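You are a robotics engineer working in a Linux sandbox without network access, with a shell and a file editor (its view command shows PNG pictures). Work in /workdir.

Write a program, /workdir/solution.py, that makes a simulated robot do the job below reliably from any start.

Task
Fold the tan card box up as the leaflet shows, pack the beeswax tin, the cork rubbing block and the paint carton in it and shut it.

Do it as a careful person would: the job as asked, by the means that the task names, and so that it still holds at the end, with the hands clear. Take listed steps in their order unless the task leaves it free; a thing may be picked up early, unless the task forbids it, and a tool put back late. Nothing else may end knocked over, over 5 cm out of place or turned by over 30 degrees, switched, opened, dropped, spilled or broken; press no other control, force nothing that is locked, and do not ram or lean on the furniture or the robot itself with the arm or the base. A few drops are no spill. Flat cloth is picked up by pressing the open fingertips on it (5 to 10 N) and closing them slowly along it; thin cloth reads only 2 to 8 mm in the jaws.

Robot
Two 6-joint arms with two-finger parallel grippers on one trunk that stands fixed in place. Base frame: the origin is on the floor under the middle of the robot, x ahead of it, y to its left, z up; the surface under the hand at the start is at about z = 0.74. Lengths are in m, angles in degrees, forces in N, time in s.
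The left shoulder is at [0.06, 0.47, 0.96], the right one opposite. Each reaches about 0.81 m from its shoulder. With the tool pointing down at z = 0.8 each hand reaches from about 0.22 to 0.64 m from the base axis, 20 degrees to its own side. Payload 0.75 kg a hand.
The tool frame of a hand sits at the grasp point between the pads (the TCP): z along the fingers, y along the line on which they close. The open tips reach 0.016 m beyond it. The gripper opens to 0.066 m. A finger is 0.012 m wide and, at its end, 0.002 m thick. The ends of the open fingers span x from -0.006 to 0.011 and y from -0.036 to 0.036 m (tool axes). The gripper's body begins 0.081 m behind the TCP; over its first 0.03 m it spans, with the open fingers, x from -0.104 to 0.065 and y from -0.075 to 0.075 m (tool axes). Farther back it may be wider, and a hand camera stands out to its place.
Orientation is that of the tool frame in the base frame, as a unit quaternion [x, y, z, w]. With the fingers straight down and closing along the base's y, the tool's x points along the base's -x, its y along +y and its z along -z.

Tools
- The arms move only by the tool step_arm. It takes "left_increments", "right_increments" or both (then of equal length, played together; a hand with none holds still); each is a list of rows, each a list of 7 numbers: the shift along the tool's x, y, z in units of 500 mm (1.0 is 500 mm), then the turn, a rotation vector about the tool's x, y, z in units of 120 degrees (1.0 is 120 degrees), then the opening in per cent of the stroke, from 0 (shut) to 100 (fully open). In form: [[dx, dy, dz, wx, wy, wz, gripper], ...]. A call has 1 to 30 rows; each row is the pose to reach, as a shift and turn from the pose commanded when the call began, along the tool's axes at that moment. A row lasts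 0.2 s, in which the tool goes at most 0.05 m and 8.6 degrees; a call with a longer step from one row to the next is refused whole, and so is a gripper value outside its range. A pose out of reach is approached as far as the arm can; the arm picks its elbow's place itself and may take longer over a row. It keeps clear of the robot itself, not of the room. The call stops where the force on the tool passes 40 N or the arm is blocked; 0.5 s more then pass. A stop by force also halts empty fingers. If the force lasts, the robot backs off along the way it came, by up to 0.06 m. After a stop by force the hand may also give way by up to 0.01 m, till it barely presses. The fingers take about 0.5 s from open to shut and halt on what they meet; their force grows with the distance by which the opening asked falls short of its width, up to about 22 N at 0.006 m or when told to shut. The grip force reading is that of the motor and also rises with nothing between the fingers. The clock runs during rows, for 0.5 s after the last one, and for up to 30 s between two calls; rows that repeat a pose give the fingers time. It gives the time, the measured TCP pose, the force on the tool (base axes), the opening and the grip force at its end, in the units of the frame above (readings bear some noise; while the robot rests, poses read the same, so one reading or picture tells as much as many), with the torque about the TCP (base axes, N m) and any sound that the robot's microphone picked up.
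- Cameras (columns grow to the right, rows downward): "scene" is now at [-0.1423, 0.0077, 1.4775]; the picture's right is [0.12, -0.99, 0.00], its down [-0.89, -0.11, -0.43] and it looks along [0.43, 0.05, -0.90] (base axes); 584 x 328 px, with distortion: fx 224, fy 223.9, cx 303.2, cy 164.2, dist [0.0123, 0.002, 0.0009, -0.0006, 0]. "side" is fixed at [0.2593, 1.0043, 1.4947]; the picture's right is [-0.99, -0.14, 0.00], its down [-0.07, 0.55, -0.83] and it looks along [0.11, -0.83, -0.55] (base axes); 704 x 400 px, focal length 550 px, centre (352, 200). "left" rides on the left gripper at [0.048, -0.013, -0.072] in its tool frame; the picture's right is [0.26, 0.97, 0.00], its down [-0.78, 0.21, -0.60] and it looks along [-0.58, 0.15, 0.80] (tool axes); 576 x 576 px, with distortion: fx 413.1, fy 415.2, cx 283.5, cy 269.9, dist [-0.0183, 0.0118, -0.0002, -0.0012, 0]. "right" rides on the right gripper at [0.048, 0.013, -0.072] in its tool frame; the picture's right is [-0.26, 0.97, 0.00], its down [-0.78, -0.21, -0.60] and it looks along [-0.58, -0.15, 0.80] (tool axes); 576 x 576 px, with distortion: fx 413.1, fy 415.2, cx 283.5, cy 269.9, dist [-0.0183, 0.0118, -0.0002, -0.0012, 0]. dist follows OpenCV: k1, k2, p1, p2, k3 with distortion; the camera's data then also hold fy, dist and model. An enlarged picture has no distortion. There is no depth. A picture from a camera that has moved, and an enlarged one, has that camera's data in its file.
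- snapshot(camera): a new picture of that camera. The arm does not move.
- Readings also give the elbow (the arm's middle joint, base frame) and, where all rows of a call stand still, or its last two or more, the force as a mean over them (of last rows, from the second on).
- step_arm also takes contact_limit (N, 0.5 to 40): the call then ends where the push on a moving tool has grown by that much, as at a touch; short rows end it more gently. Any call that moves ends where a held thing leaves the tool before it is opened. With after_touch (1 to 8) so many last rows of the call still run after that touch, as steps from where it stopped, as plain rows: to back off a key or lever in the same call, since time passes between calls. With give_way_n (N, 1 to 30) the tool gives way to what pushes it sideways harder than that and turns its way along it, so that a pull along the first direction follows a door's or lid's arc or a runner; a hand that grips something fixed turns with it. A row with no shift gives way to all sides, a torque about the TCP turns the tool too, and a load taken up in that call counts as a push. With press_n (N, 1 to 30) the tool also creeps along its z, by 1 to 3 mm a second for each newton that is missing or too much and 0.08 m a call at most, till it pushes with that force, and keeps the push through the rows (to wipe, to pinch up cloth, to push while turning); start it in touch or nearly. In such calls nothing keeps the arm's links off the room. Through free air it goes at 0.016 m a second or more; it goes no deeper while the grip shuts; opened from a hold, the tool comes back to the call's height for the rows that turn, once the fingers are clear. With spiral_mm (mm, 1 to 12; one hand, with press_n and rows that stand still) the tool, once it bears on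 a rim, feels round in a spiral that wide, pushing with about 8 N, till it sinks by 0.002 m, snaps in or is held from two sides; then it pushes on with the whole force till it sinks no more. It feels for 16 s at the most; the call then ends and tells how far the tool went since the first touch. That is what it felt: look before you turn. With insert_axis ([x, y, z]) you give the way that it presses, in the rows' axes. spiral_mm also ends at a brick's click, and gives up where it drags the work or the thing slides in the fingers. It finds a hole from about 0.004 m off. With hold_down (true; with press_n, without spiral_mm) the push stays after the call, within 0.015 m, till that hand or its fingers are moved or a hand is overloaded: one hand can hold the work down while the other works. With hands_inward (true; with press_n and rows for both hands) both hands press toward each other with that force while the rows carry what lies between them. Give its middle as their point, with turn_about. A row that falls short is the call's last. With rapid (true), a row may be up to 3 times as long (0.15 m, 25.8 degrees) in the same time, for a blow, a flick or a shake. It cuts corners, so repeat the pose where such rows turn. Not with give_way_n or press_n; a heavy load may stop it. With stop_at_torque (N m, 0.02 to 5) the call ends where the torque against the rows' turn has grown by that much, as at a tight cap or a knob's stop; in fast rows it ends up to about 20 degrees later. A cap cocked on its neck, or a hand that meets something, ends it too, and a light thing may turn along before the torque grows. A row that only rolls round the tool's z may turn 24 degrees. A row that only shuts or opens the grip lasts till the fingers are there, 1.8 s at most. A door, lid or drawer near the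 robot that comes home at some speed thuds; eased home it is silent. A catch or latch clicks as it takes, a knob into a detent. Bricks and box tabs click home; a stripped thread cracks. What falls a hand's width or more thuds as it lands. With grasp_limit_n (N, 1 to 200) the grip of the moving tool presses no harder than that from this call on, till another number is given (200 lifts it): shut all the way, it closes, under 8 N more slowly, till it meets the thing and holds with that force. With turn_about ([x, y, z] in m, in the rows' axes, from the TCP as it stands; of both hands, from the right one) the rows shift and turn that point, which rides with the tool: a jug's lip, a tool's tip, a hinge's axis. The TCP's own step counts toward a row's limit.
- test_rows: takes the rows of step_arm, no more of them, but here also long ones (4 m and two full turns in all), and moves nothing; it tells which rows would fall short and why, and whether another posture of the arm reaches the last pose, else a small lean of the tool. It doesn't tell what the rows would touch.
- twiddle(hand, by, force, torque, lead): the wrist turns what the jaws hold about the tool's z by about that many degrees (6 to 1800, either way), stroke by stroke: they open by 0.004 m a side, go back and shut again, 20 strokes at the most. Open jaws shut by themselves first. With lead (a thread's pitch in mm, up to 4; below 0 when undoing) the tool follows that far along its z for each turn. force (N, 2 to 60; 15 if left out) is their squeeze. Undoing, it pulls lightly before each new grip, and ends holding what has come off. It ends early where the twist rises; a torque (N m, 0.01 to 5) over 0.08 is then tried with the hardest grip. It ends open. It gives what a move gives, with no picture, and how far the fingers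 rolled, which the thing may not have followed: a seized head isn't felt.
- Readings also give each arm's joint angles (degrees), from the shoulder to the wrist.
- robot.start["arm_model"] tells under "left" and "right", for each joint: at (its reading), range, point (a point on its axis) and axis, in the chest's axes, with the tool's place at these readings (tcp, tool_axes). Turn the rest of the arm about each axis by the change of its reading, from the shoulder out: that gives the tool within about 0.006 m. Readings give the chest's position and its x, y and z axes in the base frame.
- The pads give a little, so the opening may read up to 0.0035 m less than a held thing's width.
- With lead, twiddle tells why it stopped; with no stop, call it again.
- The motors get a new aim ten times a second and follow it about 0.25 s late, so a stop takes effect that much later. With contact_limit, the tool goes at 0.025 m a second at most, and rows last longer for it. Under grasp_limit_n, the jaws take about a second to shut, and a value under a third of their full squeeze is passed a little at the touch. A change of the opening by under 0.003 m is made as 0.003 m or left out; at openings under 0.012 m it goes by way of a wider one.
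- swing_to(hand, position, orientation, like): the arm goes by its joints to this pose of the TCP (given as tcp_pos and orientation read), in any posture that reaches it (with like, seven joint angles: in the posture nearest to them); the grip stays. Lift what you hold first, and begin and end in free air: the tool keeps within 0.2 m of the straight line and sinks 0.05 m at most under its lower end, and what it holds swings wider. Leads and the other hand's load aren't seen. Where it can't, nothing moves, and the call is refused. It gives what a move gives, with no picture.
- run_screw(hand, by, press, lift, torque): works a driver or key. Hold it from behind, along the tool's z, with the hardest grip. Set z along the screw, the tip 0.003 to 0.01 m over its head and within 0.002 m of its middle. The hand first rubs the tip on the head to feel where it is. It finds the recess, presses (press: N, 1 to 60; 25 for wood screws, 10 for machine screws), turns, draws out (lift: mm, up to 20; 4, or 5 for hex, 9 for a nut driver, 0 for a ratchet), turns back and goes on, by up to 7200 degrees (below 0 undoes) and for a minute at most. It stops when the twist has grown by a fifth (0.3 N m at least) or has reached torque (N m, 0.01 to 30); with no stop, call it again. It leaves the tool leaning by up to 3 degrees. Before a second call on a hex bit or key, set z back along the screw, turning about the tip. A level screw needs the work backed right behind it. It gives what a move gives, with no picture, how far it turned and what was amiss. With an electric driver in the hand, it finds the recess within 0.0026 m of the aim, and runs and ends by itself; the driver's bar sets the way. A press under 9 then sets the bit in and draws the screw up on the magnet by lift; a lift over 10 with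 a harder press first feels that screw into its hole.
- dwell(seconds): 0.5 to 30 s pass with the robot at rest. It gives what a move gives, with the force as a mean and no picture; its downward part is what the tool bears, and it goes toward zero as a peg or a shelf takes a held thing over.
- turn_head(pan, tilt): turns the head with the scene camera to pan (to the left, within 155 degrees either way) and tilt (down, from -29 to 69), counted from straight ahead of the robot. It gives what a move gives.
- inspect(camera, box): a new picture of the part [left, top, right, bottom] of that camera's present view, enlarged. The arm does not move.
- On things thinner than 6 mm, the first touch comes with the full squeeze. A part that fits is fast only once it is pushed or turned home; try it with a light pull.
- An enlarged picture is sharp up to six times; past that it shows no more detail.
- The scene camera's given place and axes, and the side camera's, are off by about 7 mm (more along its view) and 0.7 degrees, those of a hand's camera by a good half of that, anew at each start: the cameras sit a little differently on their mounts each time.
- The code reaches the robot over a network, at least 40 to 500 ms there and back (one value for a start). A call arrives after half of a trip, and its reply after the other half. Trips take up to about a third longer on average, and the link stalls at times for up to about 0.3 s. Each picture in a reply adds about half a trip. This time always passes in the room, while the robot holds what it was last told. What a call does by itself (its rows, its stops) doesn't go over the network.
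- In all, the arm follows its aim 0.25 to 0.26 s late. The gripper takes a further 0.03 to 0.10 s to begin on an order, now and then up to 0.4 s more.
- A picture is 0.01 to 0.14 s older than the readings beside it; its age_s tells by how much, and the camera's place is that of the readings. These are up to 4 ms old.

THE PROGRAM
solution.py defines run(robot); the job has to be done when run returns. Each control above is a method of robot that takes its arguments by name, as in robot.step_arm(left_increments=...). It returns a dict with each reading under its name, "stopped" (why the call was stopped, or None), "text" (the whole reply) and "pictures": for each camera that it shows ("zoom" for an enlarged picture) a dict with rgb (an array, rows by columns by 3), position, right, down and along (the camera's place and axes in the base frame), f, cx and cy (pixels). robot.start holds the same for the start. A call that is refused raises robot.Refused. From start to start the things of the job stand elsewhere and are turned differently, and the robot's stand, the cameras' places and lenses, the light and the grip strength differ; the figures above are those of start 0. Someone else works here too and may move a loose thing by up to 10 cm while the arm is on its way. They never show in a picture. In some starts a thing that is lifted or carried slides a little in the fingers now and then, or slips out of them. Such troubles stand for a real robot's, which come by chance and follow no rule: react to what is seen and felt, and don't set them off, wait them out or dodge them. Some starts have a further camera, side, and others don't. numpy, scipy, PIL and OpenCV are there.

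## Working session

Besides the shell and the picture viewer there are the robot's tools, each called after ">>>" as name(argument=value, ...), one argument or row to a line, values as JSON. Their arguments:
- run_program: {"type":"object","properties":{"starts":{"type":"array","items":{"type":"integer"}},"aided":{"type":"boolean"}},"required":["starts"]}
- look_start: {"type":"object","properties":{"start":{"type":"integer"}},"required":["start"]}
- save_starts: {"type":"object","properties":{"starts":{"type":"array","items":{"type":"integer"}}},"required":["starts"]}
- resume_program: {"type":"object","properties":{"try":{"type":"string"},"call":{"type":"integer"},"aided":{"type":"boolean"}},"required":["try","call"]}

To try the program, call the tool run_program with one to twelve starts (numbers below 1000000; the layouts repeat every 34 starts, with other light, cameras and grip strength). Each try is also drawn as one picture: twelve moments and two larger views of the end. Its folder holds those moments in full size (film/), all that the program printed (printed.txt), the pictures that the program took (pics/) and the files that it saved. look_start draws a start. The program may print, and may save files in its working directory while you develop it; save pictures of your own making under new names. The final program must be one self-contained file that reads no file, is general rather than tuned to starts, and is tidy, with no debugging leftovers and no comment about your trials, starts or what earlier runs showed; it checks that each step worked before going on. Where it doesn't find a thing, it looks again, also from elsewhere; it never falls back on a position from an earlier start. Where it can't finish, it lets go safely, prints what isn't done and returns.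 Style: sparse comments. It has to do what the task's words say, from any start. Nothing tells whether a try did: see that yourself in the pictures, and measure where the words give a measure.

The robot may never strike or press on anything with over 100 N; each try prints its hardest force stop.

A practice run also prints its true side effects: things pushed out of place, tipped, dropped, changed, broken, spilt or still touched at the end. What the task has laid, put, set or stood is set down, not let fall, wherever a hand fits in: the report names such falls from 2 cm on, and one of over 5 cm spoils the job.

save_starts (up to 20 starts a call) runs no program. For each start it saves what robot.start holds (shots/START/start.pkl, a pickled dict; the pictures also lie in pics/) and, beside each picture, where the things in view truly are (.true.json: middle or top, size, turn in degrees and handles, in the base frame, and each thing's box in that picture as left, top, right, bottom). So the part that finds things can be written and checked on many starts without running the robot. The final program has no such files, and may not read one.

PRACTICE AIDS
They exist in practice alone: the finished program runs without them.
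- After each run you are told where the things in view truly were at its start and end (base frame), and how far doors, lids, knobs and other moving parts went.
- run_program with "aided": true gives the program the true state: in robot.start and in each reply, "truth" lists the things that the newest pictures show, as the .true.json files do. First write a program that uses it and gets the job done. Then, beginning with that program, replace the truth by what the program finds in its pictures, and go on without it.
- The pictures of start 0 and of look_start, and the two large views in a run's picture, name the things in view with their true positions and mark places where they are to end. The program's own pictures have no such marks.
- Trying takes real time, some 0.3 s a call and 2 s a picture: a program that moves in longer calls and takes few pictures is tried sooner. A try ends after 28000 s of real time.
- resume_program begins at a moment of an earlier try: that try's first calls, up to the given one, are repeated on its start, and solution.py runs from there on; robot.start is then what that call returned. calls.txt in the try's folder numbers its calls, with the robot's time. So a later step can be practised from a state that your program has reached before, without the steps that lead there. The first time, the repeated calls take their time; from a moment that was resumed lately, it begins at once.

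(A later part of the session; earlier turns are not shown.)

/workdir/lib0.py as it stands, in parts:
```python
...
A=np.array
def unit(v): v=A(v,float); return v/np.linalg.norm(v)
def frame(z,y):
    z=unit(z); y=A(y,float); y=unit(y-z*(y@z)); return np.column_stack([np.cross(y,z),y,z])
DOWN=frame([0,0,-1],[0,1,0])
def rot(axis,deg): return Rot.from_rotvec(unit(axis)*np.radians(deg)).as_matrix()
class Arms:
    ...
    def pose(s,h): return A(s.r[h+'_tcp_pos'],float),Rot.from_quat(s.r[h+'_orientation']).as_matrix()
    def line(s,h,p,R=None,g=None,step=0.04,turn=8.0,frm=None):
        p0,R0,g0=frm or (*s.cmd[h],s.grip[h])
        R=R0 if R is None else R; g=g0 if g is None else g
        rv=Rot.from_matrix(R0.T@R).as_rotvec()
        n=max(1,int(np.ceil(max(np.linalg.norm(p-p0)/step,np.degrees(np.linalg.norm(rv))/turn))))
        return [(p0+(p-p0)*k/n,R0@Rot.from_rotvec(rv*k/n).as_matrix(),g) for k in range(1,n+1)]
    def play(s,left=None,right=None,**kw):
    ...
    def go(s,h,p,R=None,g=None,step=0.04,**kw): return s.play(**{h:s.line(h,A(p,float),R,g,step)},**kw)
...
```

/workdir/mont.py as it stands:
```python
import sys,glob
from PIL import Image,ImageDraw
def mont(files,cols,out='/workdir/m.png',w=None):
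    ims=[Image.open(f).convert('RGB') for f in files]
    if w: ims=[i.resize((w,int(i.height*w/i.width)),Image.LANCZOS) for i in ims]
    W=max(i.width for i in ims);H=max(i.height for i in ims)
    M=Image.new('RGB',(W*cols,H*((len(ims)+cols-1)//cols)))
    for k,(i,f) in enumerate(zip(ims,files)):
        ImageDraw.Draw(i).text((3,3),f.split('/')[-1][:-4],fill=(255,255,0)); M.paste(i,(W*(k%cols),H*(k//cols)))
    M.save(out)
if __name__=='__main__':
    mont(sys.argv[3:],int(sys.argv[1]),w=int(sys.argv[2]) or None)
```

View /workdir/m.png

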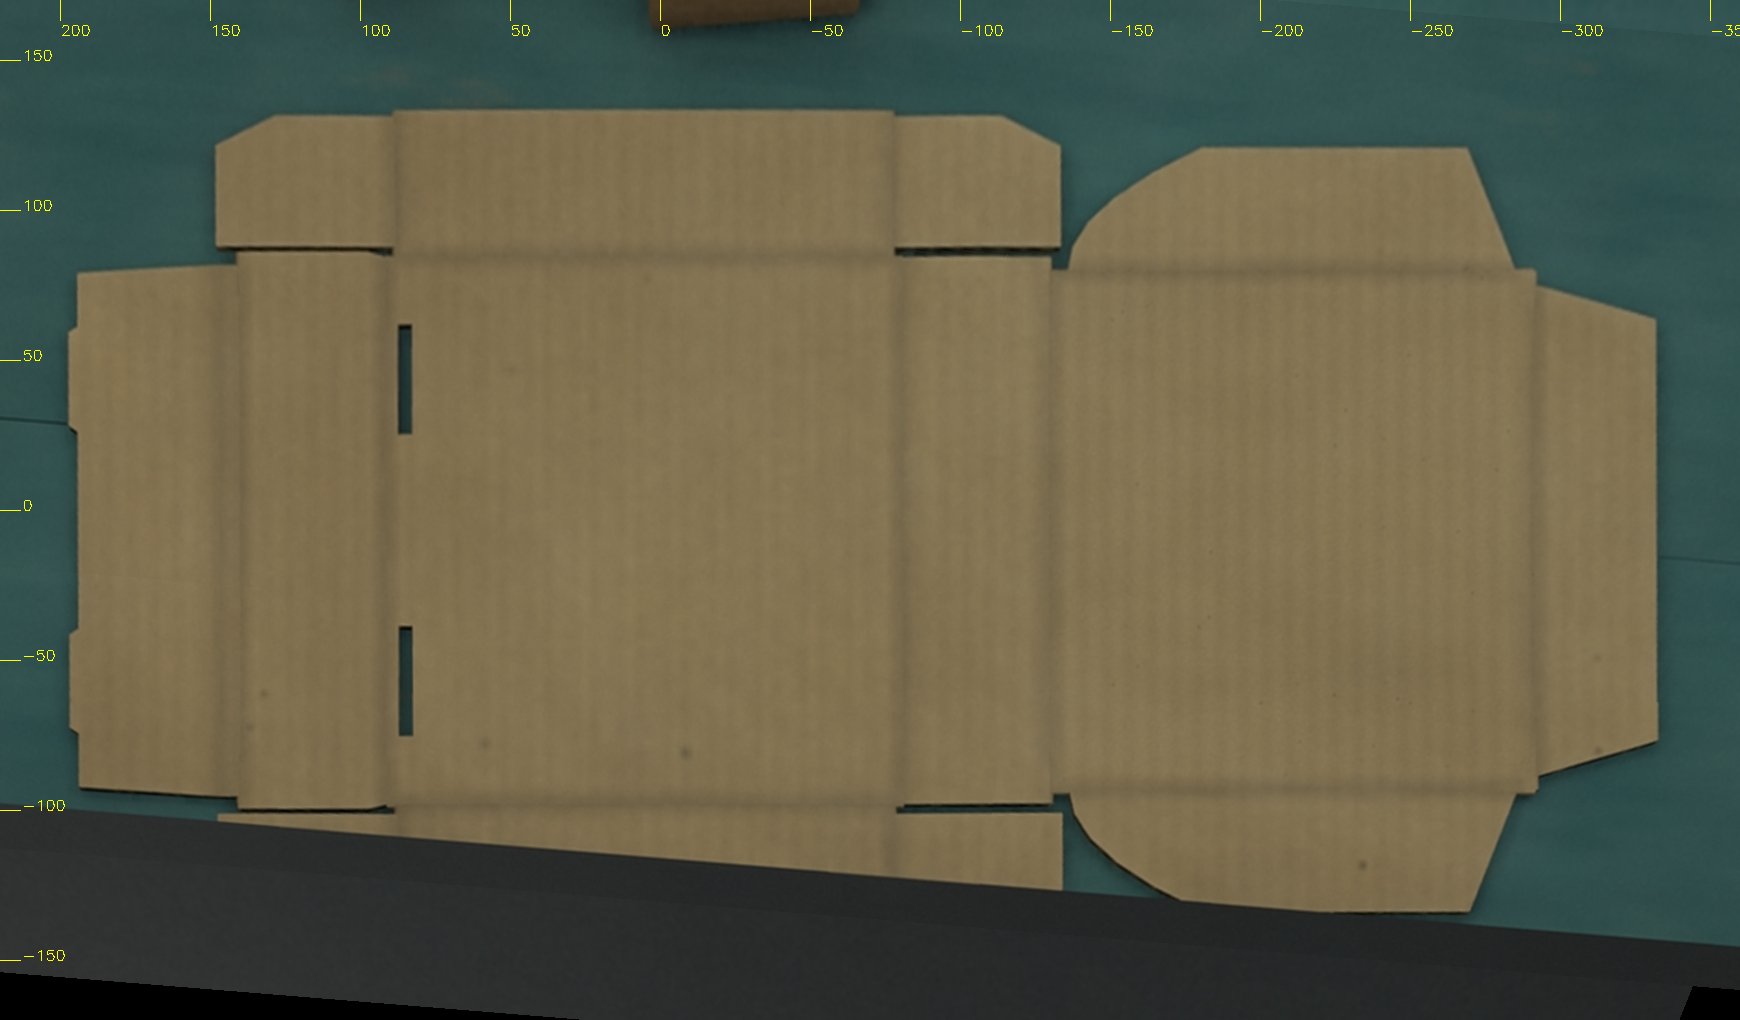

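```bash
cd /workdir; cat > dev.py <<'E'
np.set_printoptions(precision=1,suppress=True,linewidth=200)
SHORT={'left side':'LS','right side':'RS','left front ear':'LFE','right front ear':'RFE','left back ear':'LBE','right back ear':'RBE','front wall':'FW','wall top':'WT','inner wall':'IW','back wall':'BW','lid':'LID','lid flap':'FL','left lid wing':'LW','right lid wing':'RW'}
def tr(r): return {t['name']:t for t in r.get('truth') or []}
def tstr(r):
    t=tr(r); b=t.get('tan card box')
    s='' if not b else 'box %s %.1f t%s '%(b['centre'],(b['yaw']%360)-180,b.get('tilt'))
    return s+' '.join('%s=%.0f'%(v,t['tan card box '+k]['now']) for k,v in SHORT.items() if 'tan card box '+k in t and abs(t['tan card box '+k]['now'])>0.7)
E
cat lib0.py dev.py > solution.py; cat >> solution.py <<'E'
def run(robot):
    a=Arms(robot); b=tr(robot.start)['tan card box']
    O=A([*b['centre'][:2],0.74]); B=rot([0,0,1],b['yaw']+180)
    W=lambda x,y,z:O+B@A([x,y,z])/1000
    def log(h,tag=''):
        p,R=a.pose(h); pc,Rc=a.cmd[h]
        print(tag,h[0],'t%.1f'%a.r['clock'],'cmd',B.T@(pc+Rc[:,2]*.016-O)*1000,'tip',B.T@(p+R[:,2]*.016-O)*1000,'dR',np.degrees(Rot.from_matrix(R@Rc.T).as_rotvec()),'F',A(a.r[h+'_contact_force']),tstr(a.r))
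    def tip(h,P,R,g=0,**kw):
        a.go(h,P-R[:,2]*.016,R,g,**kw); log(h)
    a.play(left=a.line('left',A([0.3,0.4,1.0]),DOWN),right=a.line('right',A([0.3,-0.4,1.0]),DOWN))
    robot.turn_head(pan=0,tilt=55)
    robot.snapshot(camera='scene')
    RR=B@frame([0,0.5,-0.866],[1,0,0])
    print(robot.test_rows(right_increments=[[0,0,0,*(np.degrees(Rot.from_matrix(DOWN.T@RR).as_rotvec())/120),0]])['text'])
    tip('right',W(20,-40,60),RR)
    for z in (30,15,10,5,0,-3,-6,-9,-12): tip('right',W(20,-40,z),RR)
    print(a.r['text'])
    RL=B@frame([-0.2,-0.3,-0.9],[1,0,0]); RL=RL@rot([0,0,1],180)
    tip('left',W(160,40,80),RL)
    for z in (30,15,10,5,2,0,-2): tip('left',W(160,40,z),RL)
    robot.snapshot(camera='left'); robot.snapshot(camera='side')
    for x in (155,150,145,142,139,136,133): tip('left',W(x,40,-2),RL)
    robot.snapshot(camera='left')
    for t in range(5,121,10): tip('left',W(91.5+42*np.cos(np.radians(t)),40,42*np.sin(np.radians(t))),RL)
    robot.snapshot(camera='left'); robot.snapshot(camera='side')
    tip('left',W(120,40,80),RL)
    a.r=robot.dwell(seconds=3); log('left')
    print(a.r['text'])
E
```

```text
(no output)
```

>>> run_program(
  starts=[4],
  aided=true,
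)

```text
start 4: the program ran to its end; ended at 57 s after 48 calls; force stops 0; side effects: kit is still touched; picture: runs/005_start4/film.png
truly, at the start (base frame, m): tan card box middle [0.326, 0.027, 0.741], turned -175.0 degrees; beeswax tin middle [0.567, -0.113, 0.75], turned -142.0 degrees; tan card box inside top [0.326, 0.026, 0.743], turned -175.0 degrees; cork rubbing block middle [0.519, 0.007, 0.75], turned 99.0 degrees; paint carton middle [0.542, 0.131, 0.75], turned 9.0 degrees; tan card box left front ear middle [0.432, 0.149, 0.741], turned to -0.0 degrees (shut 90.0, open 0.0); tan card box wall top middle [0.314, 0.166, 0.741], turned to -0.0 degrees (shut 90.0, open 0.0); tan card box inner wall middle [0.312, 0.193, 0.741], turned to -0.0 degrees (shut 90.0, open 0.0); tan card box front wall middle [0.317, 0.138, 0.741], turned to -0.0 degrees (shut 90.0, open 0.0); tan card box left side middle [0.442, 0.037, 0.741], turned to 0.0 degrees (shut 90.0, open 0.0); tan card box lid middle [0.344, -0.189, 0.741], turned to 0.0 degrees (shut 90.0, open 0.0); tan card box right front ear middle [0.201, 0.13, 0.741], turned to -0.0 degrees (shut 90.0, open 0.0); tan card box back wall middle [0.335, -0.084, 0.741], turned to -0.0 degrees (shut 90.0, open 0.0); tan card box right lid wing middle [0.238, -0.201, 0.741], turned to 0.0 degrees (shut 90.0, open 0.0); tan card box right back ear middle [0.219, -0.093, 0.741], turned to 0.0 degrees (shut 90.0, open 0.0); tan card box left lid wing middle [0.45, -0.184, 0.741], turned to 0.0 degrees (shut 90.0, open 0.0)
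truly, at the end (base frame, m): tan card box middle [0.329, 0.036, 0.741], turned -174.0 degrees; beeswax tin middle [0.567, -0.113, 0.75], turned -142.0 degrees; tan card box inside top [0.329, 0.034, 0.743], turned -174.0 degrees; cork rubbing block middle [0.519, 0.007, 0.75], turned 99.0 degrees; paint carton middle [0.542, 0.131, 0.75], turned 9.0 degrees; tan card box back wall middle [0.34, -0.075, 0.741], turned to 0.1 degrees (shut 90.0, open 0.0); tan card box left side middle [0.444, 0.048, 0.742], turned to 0.6 degrees (shut 90.0, open 0.0); tan card box left back ear middle [0.455, -0.063, 0.742], turned to 0.0 degrees (shut 90.0, open 0.0); tan card box left front ear middle [0.433, 0.159, 0.742], turned to -0.0 degrees (shut 90.0, open 0.0); tan card box right side middle [0.213, 0.024, 0.742], turned to 0.1 degrees (shut 90.0, open 0.0); tan card box right back ear middle [0.224, -0.086, 0.742], turned to 0.0 degrees (shut 90.0, open 0.0); tan card box front wall middle [0.318, 0.147, 0.742], turned to 0.0 degrees (shut 90.0, open 0.0); tan card box lid middle [0.35, -0.18, 0.742], turned to -0.1 degrees (shut 90.0, open 0.0); tan card box wall top middle [0.315, 0.174, 0.742], turned to -0.0 degrees (shut 90.0, open 0.0); tan card box left lid wing middle [0.456, -0.173, 0.742], turned to 0.0 degrees (shut 90.0, open 0.0); tan card box right front ear middle [0.202, 0.136, 0.742], turned to -0.0 degrees (shut 90.0, open 0.0)
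truly, parts that move: tan card box left front ear turns from 90 (shut) to 0 (open) degrees: -0 at the start, -0 to -0 on the way, -0 at the end; tan card box wall top turns from 90 (shut) to 0 (open) degrees: -0 at the start, -0 to -0 on the way, -0 at the end; tan card box inner wall turns from 90 (shut) to 0 (open) degrees: -0 at the start, -0 to -0 on the way, -0 at the end; tan card box front wall turns from 90 (shut) to 0 (open) degrees: -0 at the start, -0 to -0 on the way, 0 at the end; tan card box left side turns from 90 (shut) to 0 (open) degrees: 0 at the start, 0 to 1.7 on the way, 0.6 at the end; tan card box lid turns from 90 (shut) to 0 (open) degrees: 0 at the start, -0.1 to 0 on the way, -0.1 at the end; tan card box right front ear turns from 90 (shut) to 0 (open) degrees: -0 at the start, -0 to -0 on the way, -0 at the end; tan card box back wall turns from 90 (shut) to 0 (open) degrees: -0 at the start, -0 to 0.1 on the way, 0.1 at the end
d [132.1  40.   10.9] tip [140.1  46.6  -2.4] dR [0.4 0.2 0.7] F [17.8 -7.7 -2.4] box [0.329, 0.035, 0.741] 5.0 t0 LS=2
 l t40.6 cmd [129.6  40.   17.7] tip [130.9  44.1   2.5] dR [0.7 0.9 0. ] F [12.4 -9.4 -6.8] box [0.328, 0.036, 0.741] 6.0 t0 
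 l t41.7 cmd [125.9  40.   24.1] tip [126.3  42.8   8.7] dR [ 0.6  1.  -0.2] F [11.6 -8.6 -5.7] box [0.328, 0.036, 0.741] 6.0 t0 
 l t42.8 cmd [121.2  40.   29.7] tip [120.4  44.   14.5] dR [ 0.7  1.2 -0.2] F [13.3 -9.4 -4.5] box [0.328, 0.036, 0.741] 6.0 t0 
 l t43.8 cmd [115.6  40.   34.4] tip [115.   44.1  18.6] dR [ 0.9  1.3 -0.4] F [13.7 -9.4 -4.6] box [0.328, 0.036, 0.741] 6.0 t0 
 l t45.1 cmd [109.2  40.   38.1] tip [108.2  44.   23.6] dR [ 0.9  1.2 -0.4] F [12.5 -9.6 -5.5] box [0.328, 0.036, 0.741] 6.0 t0 
 l t46.3 cmd [102.4  40.   40.6] tip [101.3  43.6  25.9] dR [ 0.9  1.2 -0.4] F [11.7 -8.7 -4.5] box [0.329, 0.036, 0.741] 6.0 t0 
 l t47.3 cmd [95.2 40.  41.8] tip [94.5 43.3 27.6] dR [ 0.9  1.2 -0.4] F [12.2 -9.7 -4.9] box [0.329, 0.036, 0.741] 6.0 t0 
 l t48.4 cmd [87.8 40.  41.8] tip [86.7 43.9 27.9] dR [ 0.9  1.2 -0.3] F [12.7 -9.  -4.1] box [0.329, 0.036, 0.741] 6.0 t0 
 l t49.5 cmd [80.6 40.  40.6] tip [80.  42.9 27.1] dR [ 0.8  1.1 -0.4] F [11.7 -9.1 -4.9] box [0.329, 0.036, 0.741] 6.0 t0 
 l t50.6 cmd [73.8 40.  38.1] tip [72.8 42.9 25.5] dR [ 1.   1.1 -0.3] F [11.2 -8.6 -4.9] box [0.329, 0.036, 0.741] 6.0 t0 
 l t52.9 cmd [120.  40.  80.] tip [118.   39.3  79.1] dR [-0.2  0.1 -0.3] F [-9.1  6.3  0.3] box [0.329, 0.036, 0.741] 6.0 t0 
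 l t56.7 cmd [120.  40.  80.] tip [119.   38.8  80.7] dR [-0.3  0.  -0.3] F [-7.2  5.4  0. ] box [0.329, 0.036, 0.741] 6.0 t0 
clock: 56.7
left_tcp_pos: [0.4441, 0.0813, 0.8355]
left_orientation: [0.71, -0.677, 0.049, 0.185]
left_contact_force: [-7.2, 5.4, 0.0]
left_mean force: [-8.88, 6.16, -0.48]
left_torque: [-0.14, -0.14, 0.08]
left_gripper_width: 0.0
left_finger_force: 17.3
left_joint angles: [37.5, 44.3, 0.0, 67.8, 24.0, 66.4, 120.8]
left_elbow: [0.2599, 0.317, 1.133]
right_tcp_pos: [0.3539, -0.0118, 0.7592]
right_orientation: [0.649, 0.711, 0.19, -0.193]
right_contact_force: [-3.6, -3.3, 12.6]
right_mean force: [-3.01, -3.31, 13.25]
right_torque: [0.04, 0.02, 0.05]
right_gripper_width: 0.0
right_finger_force: 18.3
right_joint angles: [49.8, 43.1, 0.0, 91.0, 45.7, 29.9, 97.4]
right_elbow: [0.2197, -0.28, 1.1379]
chest position: [-0.0003, -0.0003, 0.9599]
chest axes: [[1.0, 0.0, 0.0002], [0.0, 1.0, 0.0001], [-0.0002, -0.0001, 1.0]]
head pan, tilt: [-0.1, 55.0]
```

```bash
cd /workdir; grep -E '^ [lr] t' runs/005_start4/printed.txt | head -28 | cut -c1-170; ls runs/005_start4/pics/*.png;  python3 mont.py 3 0 $(ls runs/005_start4/pics/0[1-9]*.png)
```

```text
 r t8.0 cmd [ 20. -40.  60.] tip [ 19.9 -42.5  64.4] dR [-0.  -0.5  0.2] F [-7.1 -8.6  4.1] box [0.326, 0.027, 0.741] 5.0 t0 
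 r t9.1 cmd [ 20. -40.  30.] tip [ 21.6 -40.   38. ] dR [ 0.5 -0.6  0.2] F [0.1 0.4 3.4] box [0.326, 0.027, 0.741] 5.0 t0 
 r t10.1 cmd [ 20. -40.  15.] tip [ 20.8 -40.6  21.7] dR [ 0.2 -0.4  0.1] F [-3.9 -4.   2.6] box [0.326, 0.027, 0.741] 5.0 t0 
 r t11.1 cmd [ 20. -40.  10.] tip [ 21.3 -40.5  17.2] dR [ 0.3 -0.6  0. ] F [-0.9 -1.8  4.2] box [0.326, 0.027, 0.741] 5.0 t0 
 r t12.1 cmd [ 20. -40.   5.] tip [ 20.5 -41.   10. ] dR [ 0.1 -0.2 -0. ] F [-5.3 -5.9  5.2] box [0.326, 0.027, 0.741] 5.0 t0 
 r t13.3 cmd [ 20. -40.   0.] tip [ 19.9 -41.2   5.8] dR [ 0.1 -0.3  0.1] F [-6.3 -7.1  6. ] box [0.326, 0.027, 0.741] 5.0 t0 
 r t14.3 cmd [ 20. -40.  -3.] tip [ 21.  -40.    5.7] dR [ 0.3 -0.4  0.1] F [-6.8 -9.4  8.8] box [0.327, 0.029, 0.741] 5.0 t0 
 r t15.3 cmd [ 20. -40.  -6.] tip [ 21.7 -38.9   5.5] dR [ 0.6 -0.5 -0. ] F [-5.5 -7.9 10.4] box [0.327, 0.03, 0.741] 5.0 t0 
 r t16.4 cmd [ 20. -40.  -9.] tip [ 22.9 -37.4   5.7] dR [ 0.9 -0.6  0. ] F [-6.8 -9.8 14. ] box [0.328, 0.031, 0.741] 5.0 t0 
 r t17.4 cmd [ 20. -40. -12.] tip [ 23.9 -36.4   5.3] dR [ 1.2 -0.8 -0.1] F [ -8.2 -11.2  15.5] box [0.329, 0.033, 0.741] 5.0 t0 
 l t20.6 cmd [160.  40.  80.] tip [161.4  42.1  84.7] dR [-0.1 -0.4 -0.3] F [-13.8  10.1  -0.6] box [0.33, 0.034, 0.741] 5.0 t0 
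 l t21.9 cmd [160.  40.  30.] tip [163.1  38.   38.8] dR [-0.5 -0.6  0.1] F [ 3.  -1.3  3.5] box [0.33, 0.034, 0.741] 5.0 t0 
 l t22.9 cmd [160.  40.  15.] tip [162.9  37.7  23.8] dR [-0.5 -0.4 -0. ] F [ 2.9 -1.2  3.5] box [0.33, 0.034, 0.741] 5.0 t0 
 l t24.0 cmd [160.  40.  10.] tip [162.   38.7  16.2] dR [-0.4 -0.3 -0.2] F [-2.9  2.1  4.2] box [0.33, 0.034, 0.741] 5.0 t0 
 l t25.1 cmd [160.  40.   5.] tip [162.4  38.3  12.1] dR [-0.4 -0.3  0. ] F [0.  0.1 2.2] box [0.33, 0.034, 0.741] 5.0 t0 
 l t26.2 cmd [160.  40.   2.] tip [162.   38.4   8.8] dR [-0.4 -0.2 -0. ] F [-3.3  1.4  3.2] box [0.33, 0.034, 0.741] 5.0 t0 
 l t27.5 cmd [160.  40.   0.] tip [161.4  38.7   6.4] dR [-0.2 -0.1 -0.1] F [-2.8  1.5  3.1] box [0.33, 0.034, 0.741] 5.0 t0 
 l t28.6 cmd [160.  40.  -2.] tip [161.2  38.8   4.2] dR [-0.2 -0.1 -0.1] F [-5.2  3.9  3.4] box [0.33, 0.034, 0.741] 5.0 t0 
 l t30.6 cmd [155.  40.  -2.] tip [157.   41.3  -3.1] dR [-0.   0.3  0. ] F [ 7.7 -5.6 -0.4] box [0.33, 0.035, 0.741] 5.0 t0 
 l t31.7 cmd [150.  40.  -2.] tip [155.5  41.2  -4. ] dR [-0.3  0.1  0.3] F [17.6 -9.5 -0.4] box [0.33, 0.035, 0.741] 5.0 t0 
 l t32.7 cmd [145.  40.  -2.] tip [153.5  41.9  -4. ] dR [-0.4 -0.   0.7] F [18.4 -9.2  0.2] box [0.33, 0.035, 0.741] 5.0 t0 
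 l t33.8 cmd [142.  40.  -2.] tip [151.   42.7  -4. ] dR [-0.3 -0.1  0.8] F [17.6 -9.1 -0.3] box [0.33, 0.035, 0.741] 5.0 t0 
 l t34.9 cmd [139.  40.  -2.] tip [148.1  43.7  -3.9] dR [-0.3 -0.1  0.9] F [17.5 -8.2  0.9] box [0.33, 0.035, 0.741] 5.0 t0 
 l t35.9 cmd [136.  40.  -2.] tip [146.2  43.9  -4. ] dR [-0.4 -0.2  1. ] F [19.  -7.6  0.7] box [0.33, 0.035, 0.741] 5.0 t0 
 l t37.0 cmd [133.  40.  -2.] tip [143.4  44.2  -3.8] dR [-0.3 -0.1  0.9] F [17.9 -7.9  0.2] box [0.33, 0.035, 0.741] 5.0 t0 
 l t38.5 cmd [133.3  40.    3.7] tip [141.7  44.6  -3.8] dR [-0.2 -0.   0.8] F [17.9 -7.8 -0.2] box [0.33, 0.035, 0.741] 5.0 t0 
 l t39.6 cmd [132.1  40.   10.9] tip [140.1  46.6  -2.4] dR [0.4 0.2 0.7] F [17.8 -7.7 -2.4] box [0.329, 0.035, 0.741] 5.0 t0 LS=2
 l t40.6 cmd [129.6  40.   17.7] tip [130.9  44.1   2.5] dR [0.7 0.9 0. ] F [12.4 -9.4 -6.8] box [0.328, 0.036, 0.741] 6.0 t0 
runs/005_start4/pics/000_left.png
runs/005_start4/pics/000_right.png
runs/005_start4/pics/000_scene.png
runs/005_start4/pics/000_side.png
runs/005_start4/pics/003_scene.png
runs/005_start4/pics/027_left.png
runs/005_start4/pics/028_side.png
runs/005_start4/pics/038_left.png
runs/005_start4/pics/053_left.png
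runs/005_start4/pics/054_side.png
```

View /workdir/m.png

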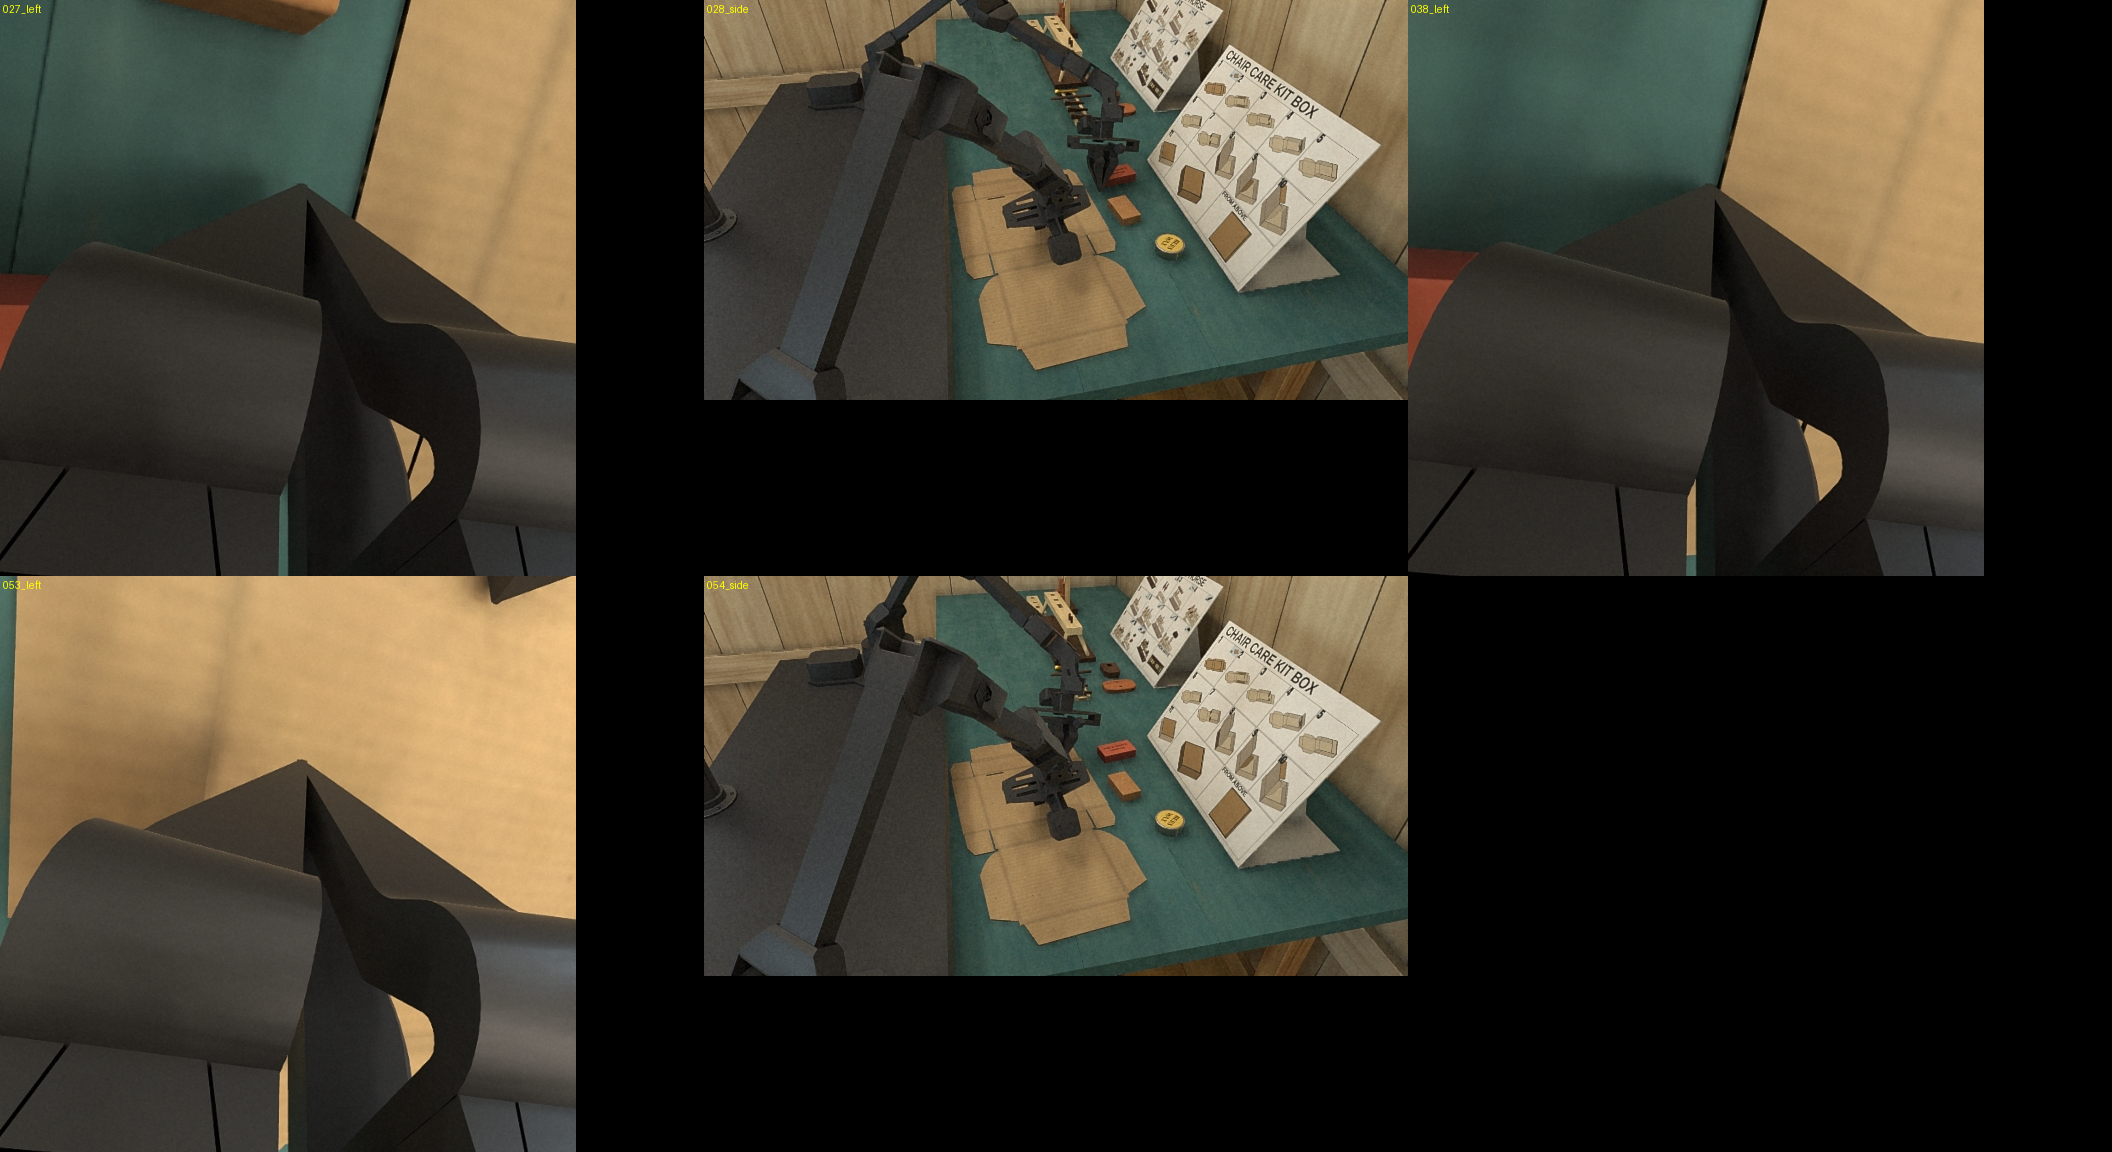

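```bash
cd /workdir; cat lib0.py dev.py > solution.py; cat >> solution.py <<'E'
import pickle
def run(robot):
    a=Arms(robot); b=tr(robot.start)['tan card box']
    O=A([*b['centre'][:2],0.74]); B=rot([0,0,1],b['yaw']+180)
    L=[]; rng=np.random.default_rng(1)
    def log(h,pic=None):
        L.append(dict(h=h,cmd=a.cmd[h],pose=a.pose(h),q=a.r[h+'_joint angles'],F=a.r[h+'_contact_force'],T=a.r[h+'_torque'],mF=a.r.get(h+'_mean force'),pic=pic,stop=a.r['stopped']))
    a.play(left=a.line('left',A([0.3,0.45,1.0]),DOWN),right=a.line('right',A([0.3,-0.45,1.0]),DOWN))
    for h,sg in(('left',1),('right',-1)):
        for k in range(14):
            p=A([rng.uniform(0.28,0.42),sg*rng.uniform(0.0,0.14),rng.uniform(0.83,0.92)])
            R=rot([1,0,0],-sg*rng.uniform(-5,35))@rot([0,1,0],rng.uniform(-15,25))@rot([0,0,1],-sg*rng.uniform(10,120))@DOWN
            a.go(h,p,R,100); log(h)
            for j in range(3):
                d=rng.normal(size=3)*0.012
                a.play(**{h:a.line(h,p+d,Rot.from_rotvec(rng.normal(size=3)*0.05).as_matrix()@R,step=0.008)+[]}); 
                a.play(**{h:[(*a.cmd[h],100)]*2})
                log(h,robot.snapshot(camera=h)['pictures'][h] if j>0 else None)
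        a.go(h,A([0.3,sg*0.45,1.0]),DOWN)
    pickle.dump(dict(L=L,start=robot.start),open('log.pkl','wb'))
E
```

```text
(no output)
```

>>> run_program(
  starts=[4,1],
  aided=true,
)

```text
start 4: the program ran to its end; ended at 337 s after 255 calls; force stops 0; side effects: none; picture: runs/006_start4/film.png
truly, at the start (base frame, m): tan card box middle [0.326, 0.027, 0.741], turned -175.0 degrees; beeswax tin middle [0.567, -0.113, 0.75], turned -142.0 degrees; tan card box inside top [0.326, 0.026, 0.743], turned -175.0 degrees; cork rubbing block middle [0.519, 0.007, 0.75], turned 99.0 degrees; paint carton middle [0.542, 0.131, 0.75], turned 9.0 degrees; tan card box left front ear middle [0.432, 0.149, 0.741], turned to -0.0 degrees (shut 90.0, open 0.0); tan card box wall top middle [0.314, 0.166, 0.741], turned to -0.0 degrees (shut 90.0, open 0.0); tan card box inner wall middle [0.312, 0.193, 0.741], turned to -0.0 degrees (shut 90.0, open 0.0); tan card box front wall middle [0.317, 0.138, 0.741], turned to -0.0 degrees (shut 90.0, open 0.0); tan card box left side middle [0.442, 0.037, 0.741], turned to 0.0 degrees (shut 90.0, open 0.0); tan card box lid middle [0.344, -0.189, 0.741], turned to 0.0 degrees (shut 90.0, open 0.0); tan card box right front ear middle [0.201, 0.13, 0.741], turned to -0.0 degrees (shut 90.0, open 0.0); tan card box back wall middle [0.335, -0.084, 0.741], turned to -0.0 degrees (shut 90.0, open 0.0); tan card box right lid wing middle [0.238, -0.201, 0.741], turned to 0.0 degrees (shut 90.0, open 0.0); tan card box right back ear middle [0.219, -0.093, 0.741], turned to 0.0 degrees (shut 90.0, open 0.0); tan card box left lid wing middle [0.45, -0.184, 0.741], turned to 0.0 degrees (shut 90.0,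 open 0.0)
truly, at the end (base frame, m): tan card box middle [0.326, 0.027, 0.741], turned -175.0 degrees; beeswax tin middle [0.567, -0.113, 0.75], turned -142.0 degrees; tan card box inside top [0.326, 0.026, 0.743], turned -175.0 degrees; cork rubbing block middle [0.519, 0.007, 0.75], turned 99.0 degrees; paint carton middle [0.542, 0.131, 0.75], turned 9.0 degrees; tan card box lid flap middle [0.352, -0.29, 0.741], turned to 0.0 degrees (shut 90.0, open 0.0); tapered walnut key middle [0.532, 0.453, 0.757], turned -90.0 degrees; tapered walnut key middle [0.532, 0.411, 0.757], turned -90.0 degrees; tapered walnut key middle [0.532, 0.495, 0.757], turned -90.0 degrees; pin rest middle [0.532, 0.495, 0.747], turned -90.0 degrees; walnut treadle bar middle [0.532, 0.537, 0.756], turned -90.0 degrees; brass pivot pin middle [0.529, 0.579, 0.756], turned -90.0 degrees; tan card box right lid wing middle [0.238, -0.201, 0.741], turned to 0.0 degrees (shut 90.0, open 0.0); tan card box inner wall middle [0.312, 0.193, 0.741], turned to -0.0 degrees (shut 90.0, open 0.0); tan card box lid middle [0.344, -0.189, 0.741], turned to 0.0 degrees (shut 90.0, open 0.0); tan card box wall top middle [0.314, 0.166, 0.741], turned to -0.0 degrees (shut 90.0, open 0.0)
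truly, parts that move: tan card box left front ear turns from 90 (shut) to 0 (open) degrees: -0 at the start, -0 to -0 on the way, -0 at the end; tan card box wall top turns from 90 (shut) to 0 (open) degrees: -0 at the start, -0 to -0 on the way, -0 at the end; tan card box inner wall turns from 90 (shut) to 0 (open) degrees: -0 at the start, -0 to -0 on the way, -0 at the end; tan card box front wall turns from 90 (shut) to 0 (open) degrees: -0 at the start, -0 to -0 on the way, -0 at the end; tan card box left side turns from 90 (shut) to 0 (open) degrees: 0 at the start, 0 to 0 on the way, 0 at the end; tan card box lid turns from 90 (shut) to 0 (open) degrees: 0 at the start, 0 to 0 on the way, 0 at the end; tan card box right front ear turns from 90 (shut) to 0 (open) degrees: -0 at the start, -0 to -0 on the way, -0 at the end; tan card box back wall turns from 90 (shut) to 0 (open) degrees: -0 at the start, -0 to -0 on the way, -0 at the end

start 1: the program ran to its end; ended at 369 s after 255 calls; force stops 0; side effects: none; picture: runs/006_start1/film.png
truly, at the start (base frame, m): tan card box middle [0.332, 0.065, 0.741], turned -171.0 degrees; beeswax tin middle [0.569, -0.133, 0.75], turned -36.0 degrees; tan card box inside top [0.332, 0.063, 0.743], turned -171.0 degrees; cork rubbing block middle [0.545, 0.017, 0.75], turned 175.0 degrees; paint carton middle [0.568, 0.26, 0.75], turned -86.0 degrees; tan card box front wall middle [0.314, 0.175, 0.741], turned to -0.0 degrees (shut 90.0, open 0.0); tan card box wall top middle [0.31, 0.203, 0.741], turned to -0.0 degrees (shut 90.0, open 0.0); tan card box left front ear middle [0.429, 0.194, 0.741], turned to -0.0 degrees (shut 90.0, open 0.0); tan card box inner wall middle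 [0.306, 0.23, 0.741], turned to -0.0 degrees (shut 90.0, open 0.0); tan card box left side middle [0.447, 0.083, 0.741], turned to 0.0 degrees (shut 90.0, open 0.0); tan card box right back ear middle [0.235, -0.063, 0.741], turned to 0.0 degrees (shut 90.0, open 0.0); tan card box back wall middle [0.35, -0.045, 0.741], turned to -0.0 degrees (shut 90.0, open 0.0); tan card box right front ear middle [0.2, 0.158, 0.741], turned to -0.0 degrees (shut 90.0, open 0.0); tan card box right lid wing middle [0.262, -0.169, 0.741], turned to 0.0 degrees (shut 90.0, open 0.0); tan card box lid middle [0.366, -0.149, 0.741], turned to 0.0 degrees (shut 90.0, open 0.0); tan card box right side middle [0.217, 0.047, 0.741], turned to 0.0 degrees (shut 90.0, open 0.0)
truly, at the end (base frame, m): tan card box middle [0.332, 0.065, 0.741], turned -171.0 degrees; beeswax tin middle [0.569, -0.133, 0.75], turned -36.0 degrees; tan card box inside top [0.332, 0.063, 0.743], turned -171.0 degrees; cork rubbing block middle [0.545, 0.017, 0.75], turned 175.0 degrees; paint carton middle [0.568, 0.26, 0.75], turned -86.0 degrees; tan card box lid flap middle [0.382, -0.25, 0.741], turned to 0.0 degrees (shut 90.0, open 0.0); tapered walnut key middle [0.532, 0.453, 0.757], turned -90.0 degrees; tapered walnut key middle [0.532, 0.411, 0.757], turned -90.0 degrees; tapered walnut key middle [0.532, 0.495, 0.757], turned -90.0 degrees; tan card box inner wall middle [0.306, 0.23, 0.741], turned to -0.0 degrees (shut 90.0, open 0.0); pin rest middle [0.532, 0.495, 0.747], turned -90.0 degrees; walnut treadle bar middle [0.532, 0.537, 0.756], turned -90.0 degrees; brass pivot pin middle [0.529, 0.579, 0.756], turned -90.0 degrees; tan card box wall top middle [0.31, 0.203, 0.741], turned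 to -0.0 degrees (shut 90.0, open 0.0); tan card box front wall middle [0.314, 0.175, 0.741], turned to -0.0 degrees (shut 90.0, open 0.0); tan card box right lid wing middle [0.262, -0.169, 0.741], turned to 0.0 degrees (shut 90.0, open 0.0)
truly, parts that move: tan card box front wall turns from 90 (shut) to 0 (open) degrees: -0 at the start, -0 to -0 on the way, -0 at the end; tan card box wall top turns from 90 (shut) to 0 (open) degrees: -0 at the start, -0 to -0 on the way, -0 at the end; tan card box left front ear turns from 90 (shut) to 0 (open) degrees: -0 at the start, -0 to -0 on the way, -0 at the end; tan card box inner wall turns from 90 (shut) to 0 (open) degrees: -0 at the start, -0 to -0 on the way, -0 at the end; tan card box left side turns from 90 (shut) to 0 (open) degrees: 0 at the start, 0 to 0 on the way, 0 at the end; tan card box right back ear turns from 90 (shut) to 0 (open) degrees: 0 at the start, 0 to 0 on the way, 0 at the end; tan card box back wall turns from 90 (shut) to 0 (open) degrees: -0 at the start, -0 to -0 on the way, -0 at the end; tan card box right front ear turns from 90 (shut) to 0 (open) degrees: -0 at the start, -0 to -0 on the way, -0 at the end
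```

```bash
cd /workdir; cat > kin.py <<'E'
import pickle,numpy as np
from lib0 import *
from scipy.optimize import least_squares
np.set_printoptions(precision=2,suppress=True,linewidth=200)
class Kin:
    def __init__(s,m,chest):
        k=[0,1,3,4,5,6]
        s.q0=np.radians(A(m['at'])[k]); s.pt=A(m['point'])[k]+chest; s.ax=A([unit(m['axis'][i]) for i in k])
        s.p=A(m['tcp'])+chest; s.R=Rot.from_matrix(A(m['tool_axes']).T).as_matrix(); s.lim=np.radians(A(m['range'])[k])
    def fk(s,q):
        R=np.eye(3); t=np.zeros(3); ax=[];pt=[]
        for a,c,d in zip(s.ax,s.pt,q-s.q0):
            ax.append(R@a); pt.append(R@c+t)
            Q=Rot.from_rotvec(a*d).as_matrix(); t=t+R@(c-Q@c); R=R@Q
        p=R@s.p+t; ax=A(ax)
        return p,R@s.R,np.vstack([np.cross(ax,p-A(pt)).T,ax.T])
    def ik(s,p,R,q):
        q=q.copy()
        for _ in range(30):
            p1,R1,J=s.fk(q); e=np.r_[p-p1,Rot.from_matrix(R@R1.T).as_rotvec()]
            if np.abs(e).max()<1e-6: break
            q+=np.linalg.solve(J.T@J+1e-6*np.eye(6),J.T@e)
        return q
if __name__=='__main__':
  for run in('006_start4','006_start1'):
    D=pickle.load(open(f'runs/{run}/log.pkl','rb'))
    for h in('left','right'):
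        K=Kin(D['start']['arm_model'][h],A([0,0,0.96]))
        L=[l for l in D['L'] if l['h']==h]
        E=[];DQ=[];T=[];Q=[]
        for l in L:
            q=np.radians(A(l['q'])[[0,1,3,4,5,6]]); p,R,J=K.fk(q)
            E.append(np.r_[(p-l['pose'][0])*1000,np.degrees(Rot.from_matrix(R@l['pose'][1].T).as_rotvec())])
            qm=K.ik(*l['pose'],q); qc=K.ik(*l['cmd'],q)
            DQ.append(np.degrees(qc-qm)); T.append(J.T@np.r_[l['F'],l['T']]); Q.append(np.degrees(q))
        E=A(E);DQ=A(DQ);T=A(T)
        print(run,h,'fk err',E.mean(0),E.std(0),[l['stop'] for l in L if l['stop']])
        for i in range(6):
            c=np.polyfit(DQ[:,i],T[:,i],1); print(i,'pct',np.percentile(DQ[:,i],[0,10,30,50,70,90,100]),'k Nm/deg',c,'res',np.std(T[:,i]-np.polyval(c,DQ[:,i])).round(3))
        if run=='006_start4' and h=='left':
            for k in range(24): print(Q[k],DQ[k])
E
python3 kin.py
```

```text
006_start4 left fk err [-0.04 -0.05  0.08 -0.01  0.    0.  ] [0.29 0.23 0.33 0.06 0.07 0.06] []
0 pct [-0.22 -0.18 -0.11  0.02  0.15  0.3   0.44] k Nm/deg [-1.28 -0.  ] res 0.486
1 pct [-1.92 -1.68 -1.15 -0.4   0.54  0.78  1.18] k Nm/deg [0.15 0.65] res 1.015
2 pct [-1.31 -0.65 -0.22  0.2   0.41  0.65  0.9 ] k Nm/deg [-4.88  0.57] res 1.814
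3 pct [-0.33 -0.15  0.09  0.19  0.31  0.6   1.14] k Nm/deg [ 0.13 -0.04] res 0.188
4 pct [-0.96 -0.59 -0.34 -0.04  0.11  0.34  0.89] k Nm/deg [2.55 0.36] res 1.808
5 pct [-0.61 -0.44 -0.14  0.02  0.16  0.38  0.56] k Nm/deg [-0.01 -0.  ] res 0.043
[ 38.6  17.7 117.4  50.8  30.8 -59. ] [ 0.35  1.18 -0.76  0.23 -0.36  0.26]
[ 39.   18.  118.   49.2  30.2 -55.6] [ 0.26 -1.24  0.73  0.17 -0.64  0.08]
[ 40.3  18.4 117.2  48.4  30.  -56. ] [ 0.15  0.68 -0.22 -0.24  0.02  0.09]
[ 39.6  18.5 117.   52.3  31.7 -54.9] [-0.16  0.23  0.25  0.54 -0.23 -0.56]
[ 46.8  28.8  83.9  -2.5  56.5 -67.9] [ 0.19  0.65 -0.52 -0.08  0.43 -0.23]
[ 43.1  29.1  86.    3.4  57.6 -72.5] [-0.13  0.06  0.49  0.15  0.01 -0.32]
[ 46.4  32.4  81.5  -1.9  56.2 -72.5] [ 0.07  0.71 -0.37  0.07 -0.24  0.04]
[ 47.2  31.1  85.2  -2.3  55.  -67.8] [ 0.36 -1.58  0.54 -0.11 -0.46  0.47]
[ 50.9   9.8 117.8  20.7  29.4 -62.2] [ 0.25 -1.49  0.58  0.54 -0.03  0.38]
[ 50.9   9.5 119.5  20.5  29.9 -65.1] [-0.13 -0.73  0.35  0.44  0.24 -0.55]
[ 51.9   7.3 121.7  22.9  23.7 -63.5] [ 0.21 -1.16  0.45 -0.16 -0.26  0.32]
[ 50.6   6.6 121.8  28.7  25.5 -65.3] [ 0.06 -1.22  0.38 -0.21  0.14  0.55]
[ 47.7  51.7  41.6   6.1  97.1 -62.6] [-0.03  1.08 -1.31  0.01  0.89 -0.17]
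[ 49.7  52.2  43.    4.4  98.  -65. ] [ 0.1  -0.23  0.2   0.23  0.15 -0.27]
[ 47.7  47.1  52.7   7.1  91.6 -62.7] [-0.14 -1.86  0.26  0.45 -0.12  0.17]
[ 46.5  49.5  45.    5.9  95.2 -61.3] [-0.03  0.31  0.2   0.23 -0.23  0.1 ]
[ 47.8  22.6 104.   32.2  49.1 -33. ] [ 0.01 -1.52  0.56  0.91 -0.27  0.01]
[ 47.5  22.6  98.7  28.2  55.8 -29.8] [-0.16  0.8  -0.62  0.11  0.4  -0.01]
[ 46.9  18.  111.8  36.7  46.8 -38.5] [ 0.03 -0.96  0.55  0.85 -0.51 -0.61]
[ 45.6  22.2 102.7  35.7  51.7 -39.2] [-0.12  0.75 -0.33  0.28  0.23 -0.07]
[45.5 22.4 91.  10.3 61.7 -9.7] [ 0.11  0.55 -0.3  -0.33  0.12  0.22]
[47.6 22.4 91.4 10.6 59.9 -9.2] [ 0.16 -0.93  0.68  0.2  -0.7   0.15]
[46.2 22.5 90.3  8.7 60.5 -9.7] [-0.14  0.52 -0.21 -0.19  0.03  0.05]
[ 44.6  22.7  93.4  15.9  60.1 -14. ] [-0.18  0.67  0.23  0.41 -0.02 -0.06]
006_start4 right fk err [-0.06 -0.04 -0.08 -0.01  0.    0.02] [0.23 0.22 0.3  0.06 0.06 0.06] []
0 pct [-0.38 -0.24 -0.15  0.04  0.2   0.35  0.43] k Nm/deg [-1.26  0.15] res 0.745
1 pct [-2.11 -1.84 -1.36  0.3   0.59  0.92  1.27] k Nm/deg [0.09 0.58] res 0.961
2 pct [-1.42 -0.8  -0.35 -0.13  0.25  0.48  0.8 ] k Nm/deg [-4.16  0.24] res 2.139
3 pct [-0.42 -0.08  0.16  0.26  0.35  0.53  0.96] k Nm/deg [ 0.2  -0.13] res 0.272
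4 pct [-0.47 -0.32 -0.08  0.09  0.21  0.44  0.9 ] k Nm/deg [2.9  0.18] res 1.996
5 pct [-0.7  -0.5  -0.24 -0.06  0.1   0.32  0.8 ] k Nm/deg [ 0.01 -0.01] res 0.035
006_start1 left fk err [ 0.02 -0.03  0.03 -0.01 -0.01  0.01] [0.24 0.23 0.29 0.05 0.06 0.06] []
0 pct [-0.31 -0.22 -0.13 -0.02  0.07  0.16  0.33] k Nm/deg [-0.99 -0.1 ] res 0.528
1 pct [-2.26 -1.82 -1.12 -0.41  0.4   0.62  1.02] k Nm/deg [0.35 0.62] res 0.996
2 pct [-1.34 -0.59 -0.22  0.09  0.45  0.79  1.21] k Nm/deg [-4.64  0.68] res 2.065
3 pct [-0.36 -0.14  0.09  0.22  0.42  0.63  1.17] k Nm/deg [ 0.07 -0.03] res 0.177
4 pct [-0.88 -0.54 -0.29 -0.12 -0.01  0.26  0.77] k Nm/deg [3.22 0.61] res 1.823
5 pct [-1.   -0.48 -0.23 -0.08  0.1   0.35  0.53] k Nm/deg [-0.02 -0.01] res 0.034
006_start1 right fk err [-0.03  0.09 -0.04 -0.01  0.   -0.  ] [0.3  0.21 0.26 0.05 0.06 0.06] []
0 pct [-0.27 -0.14 -0.09  0.05  0.14  0.25  0.4 ] k Nm/deg [-0.26  0.11] res 0.76
1 pct [-2.07 -1.68 -1.23  0.39  0.65  0.84  1.41] k Nm/deg [0.24 0.5 ] res 1.053
2 pct [-1.61 -0.69 -0.48 -0.22  0.24  0.64  0.81] k Nm/deg [-4.78 -0.07] res 1.894
3 pct [-1.6  -0.62 -0.3  -0.19 -0.07  0.18  0.56] k Nm/deg [ 0.12 -0.03] res 0.27
4 pct [-0.66 -0.36 -0.1   0.12  0.26  0.54  1.01] k Nm/deg [3.05 0.03] res 1.945
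5 pct [-0.7  -0.33 -0.05  0.09  0.34  0.49  1.5 ] k Nm/deg [-0.03 -0.  ] res 0.035
```

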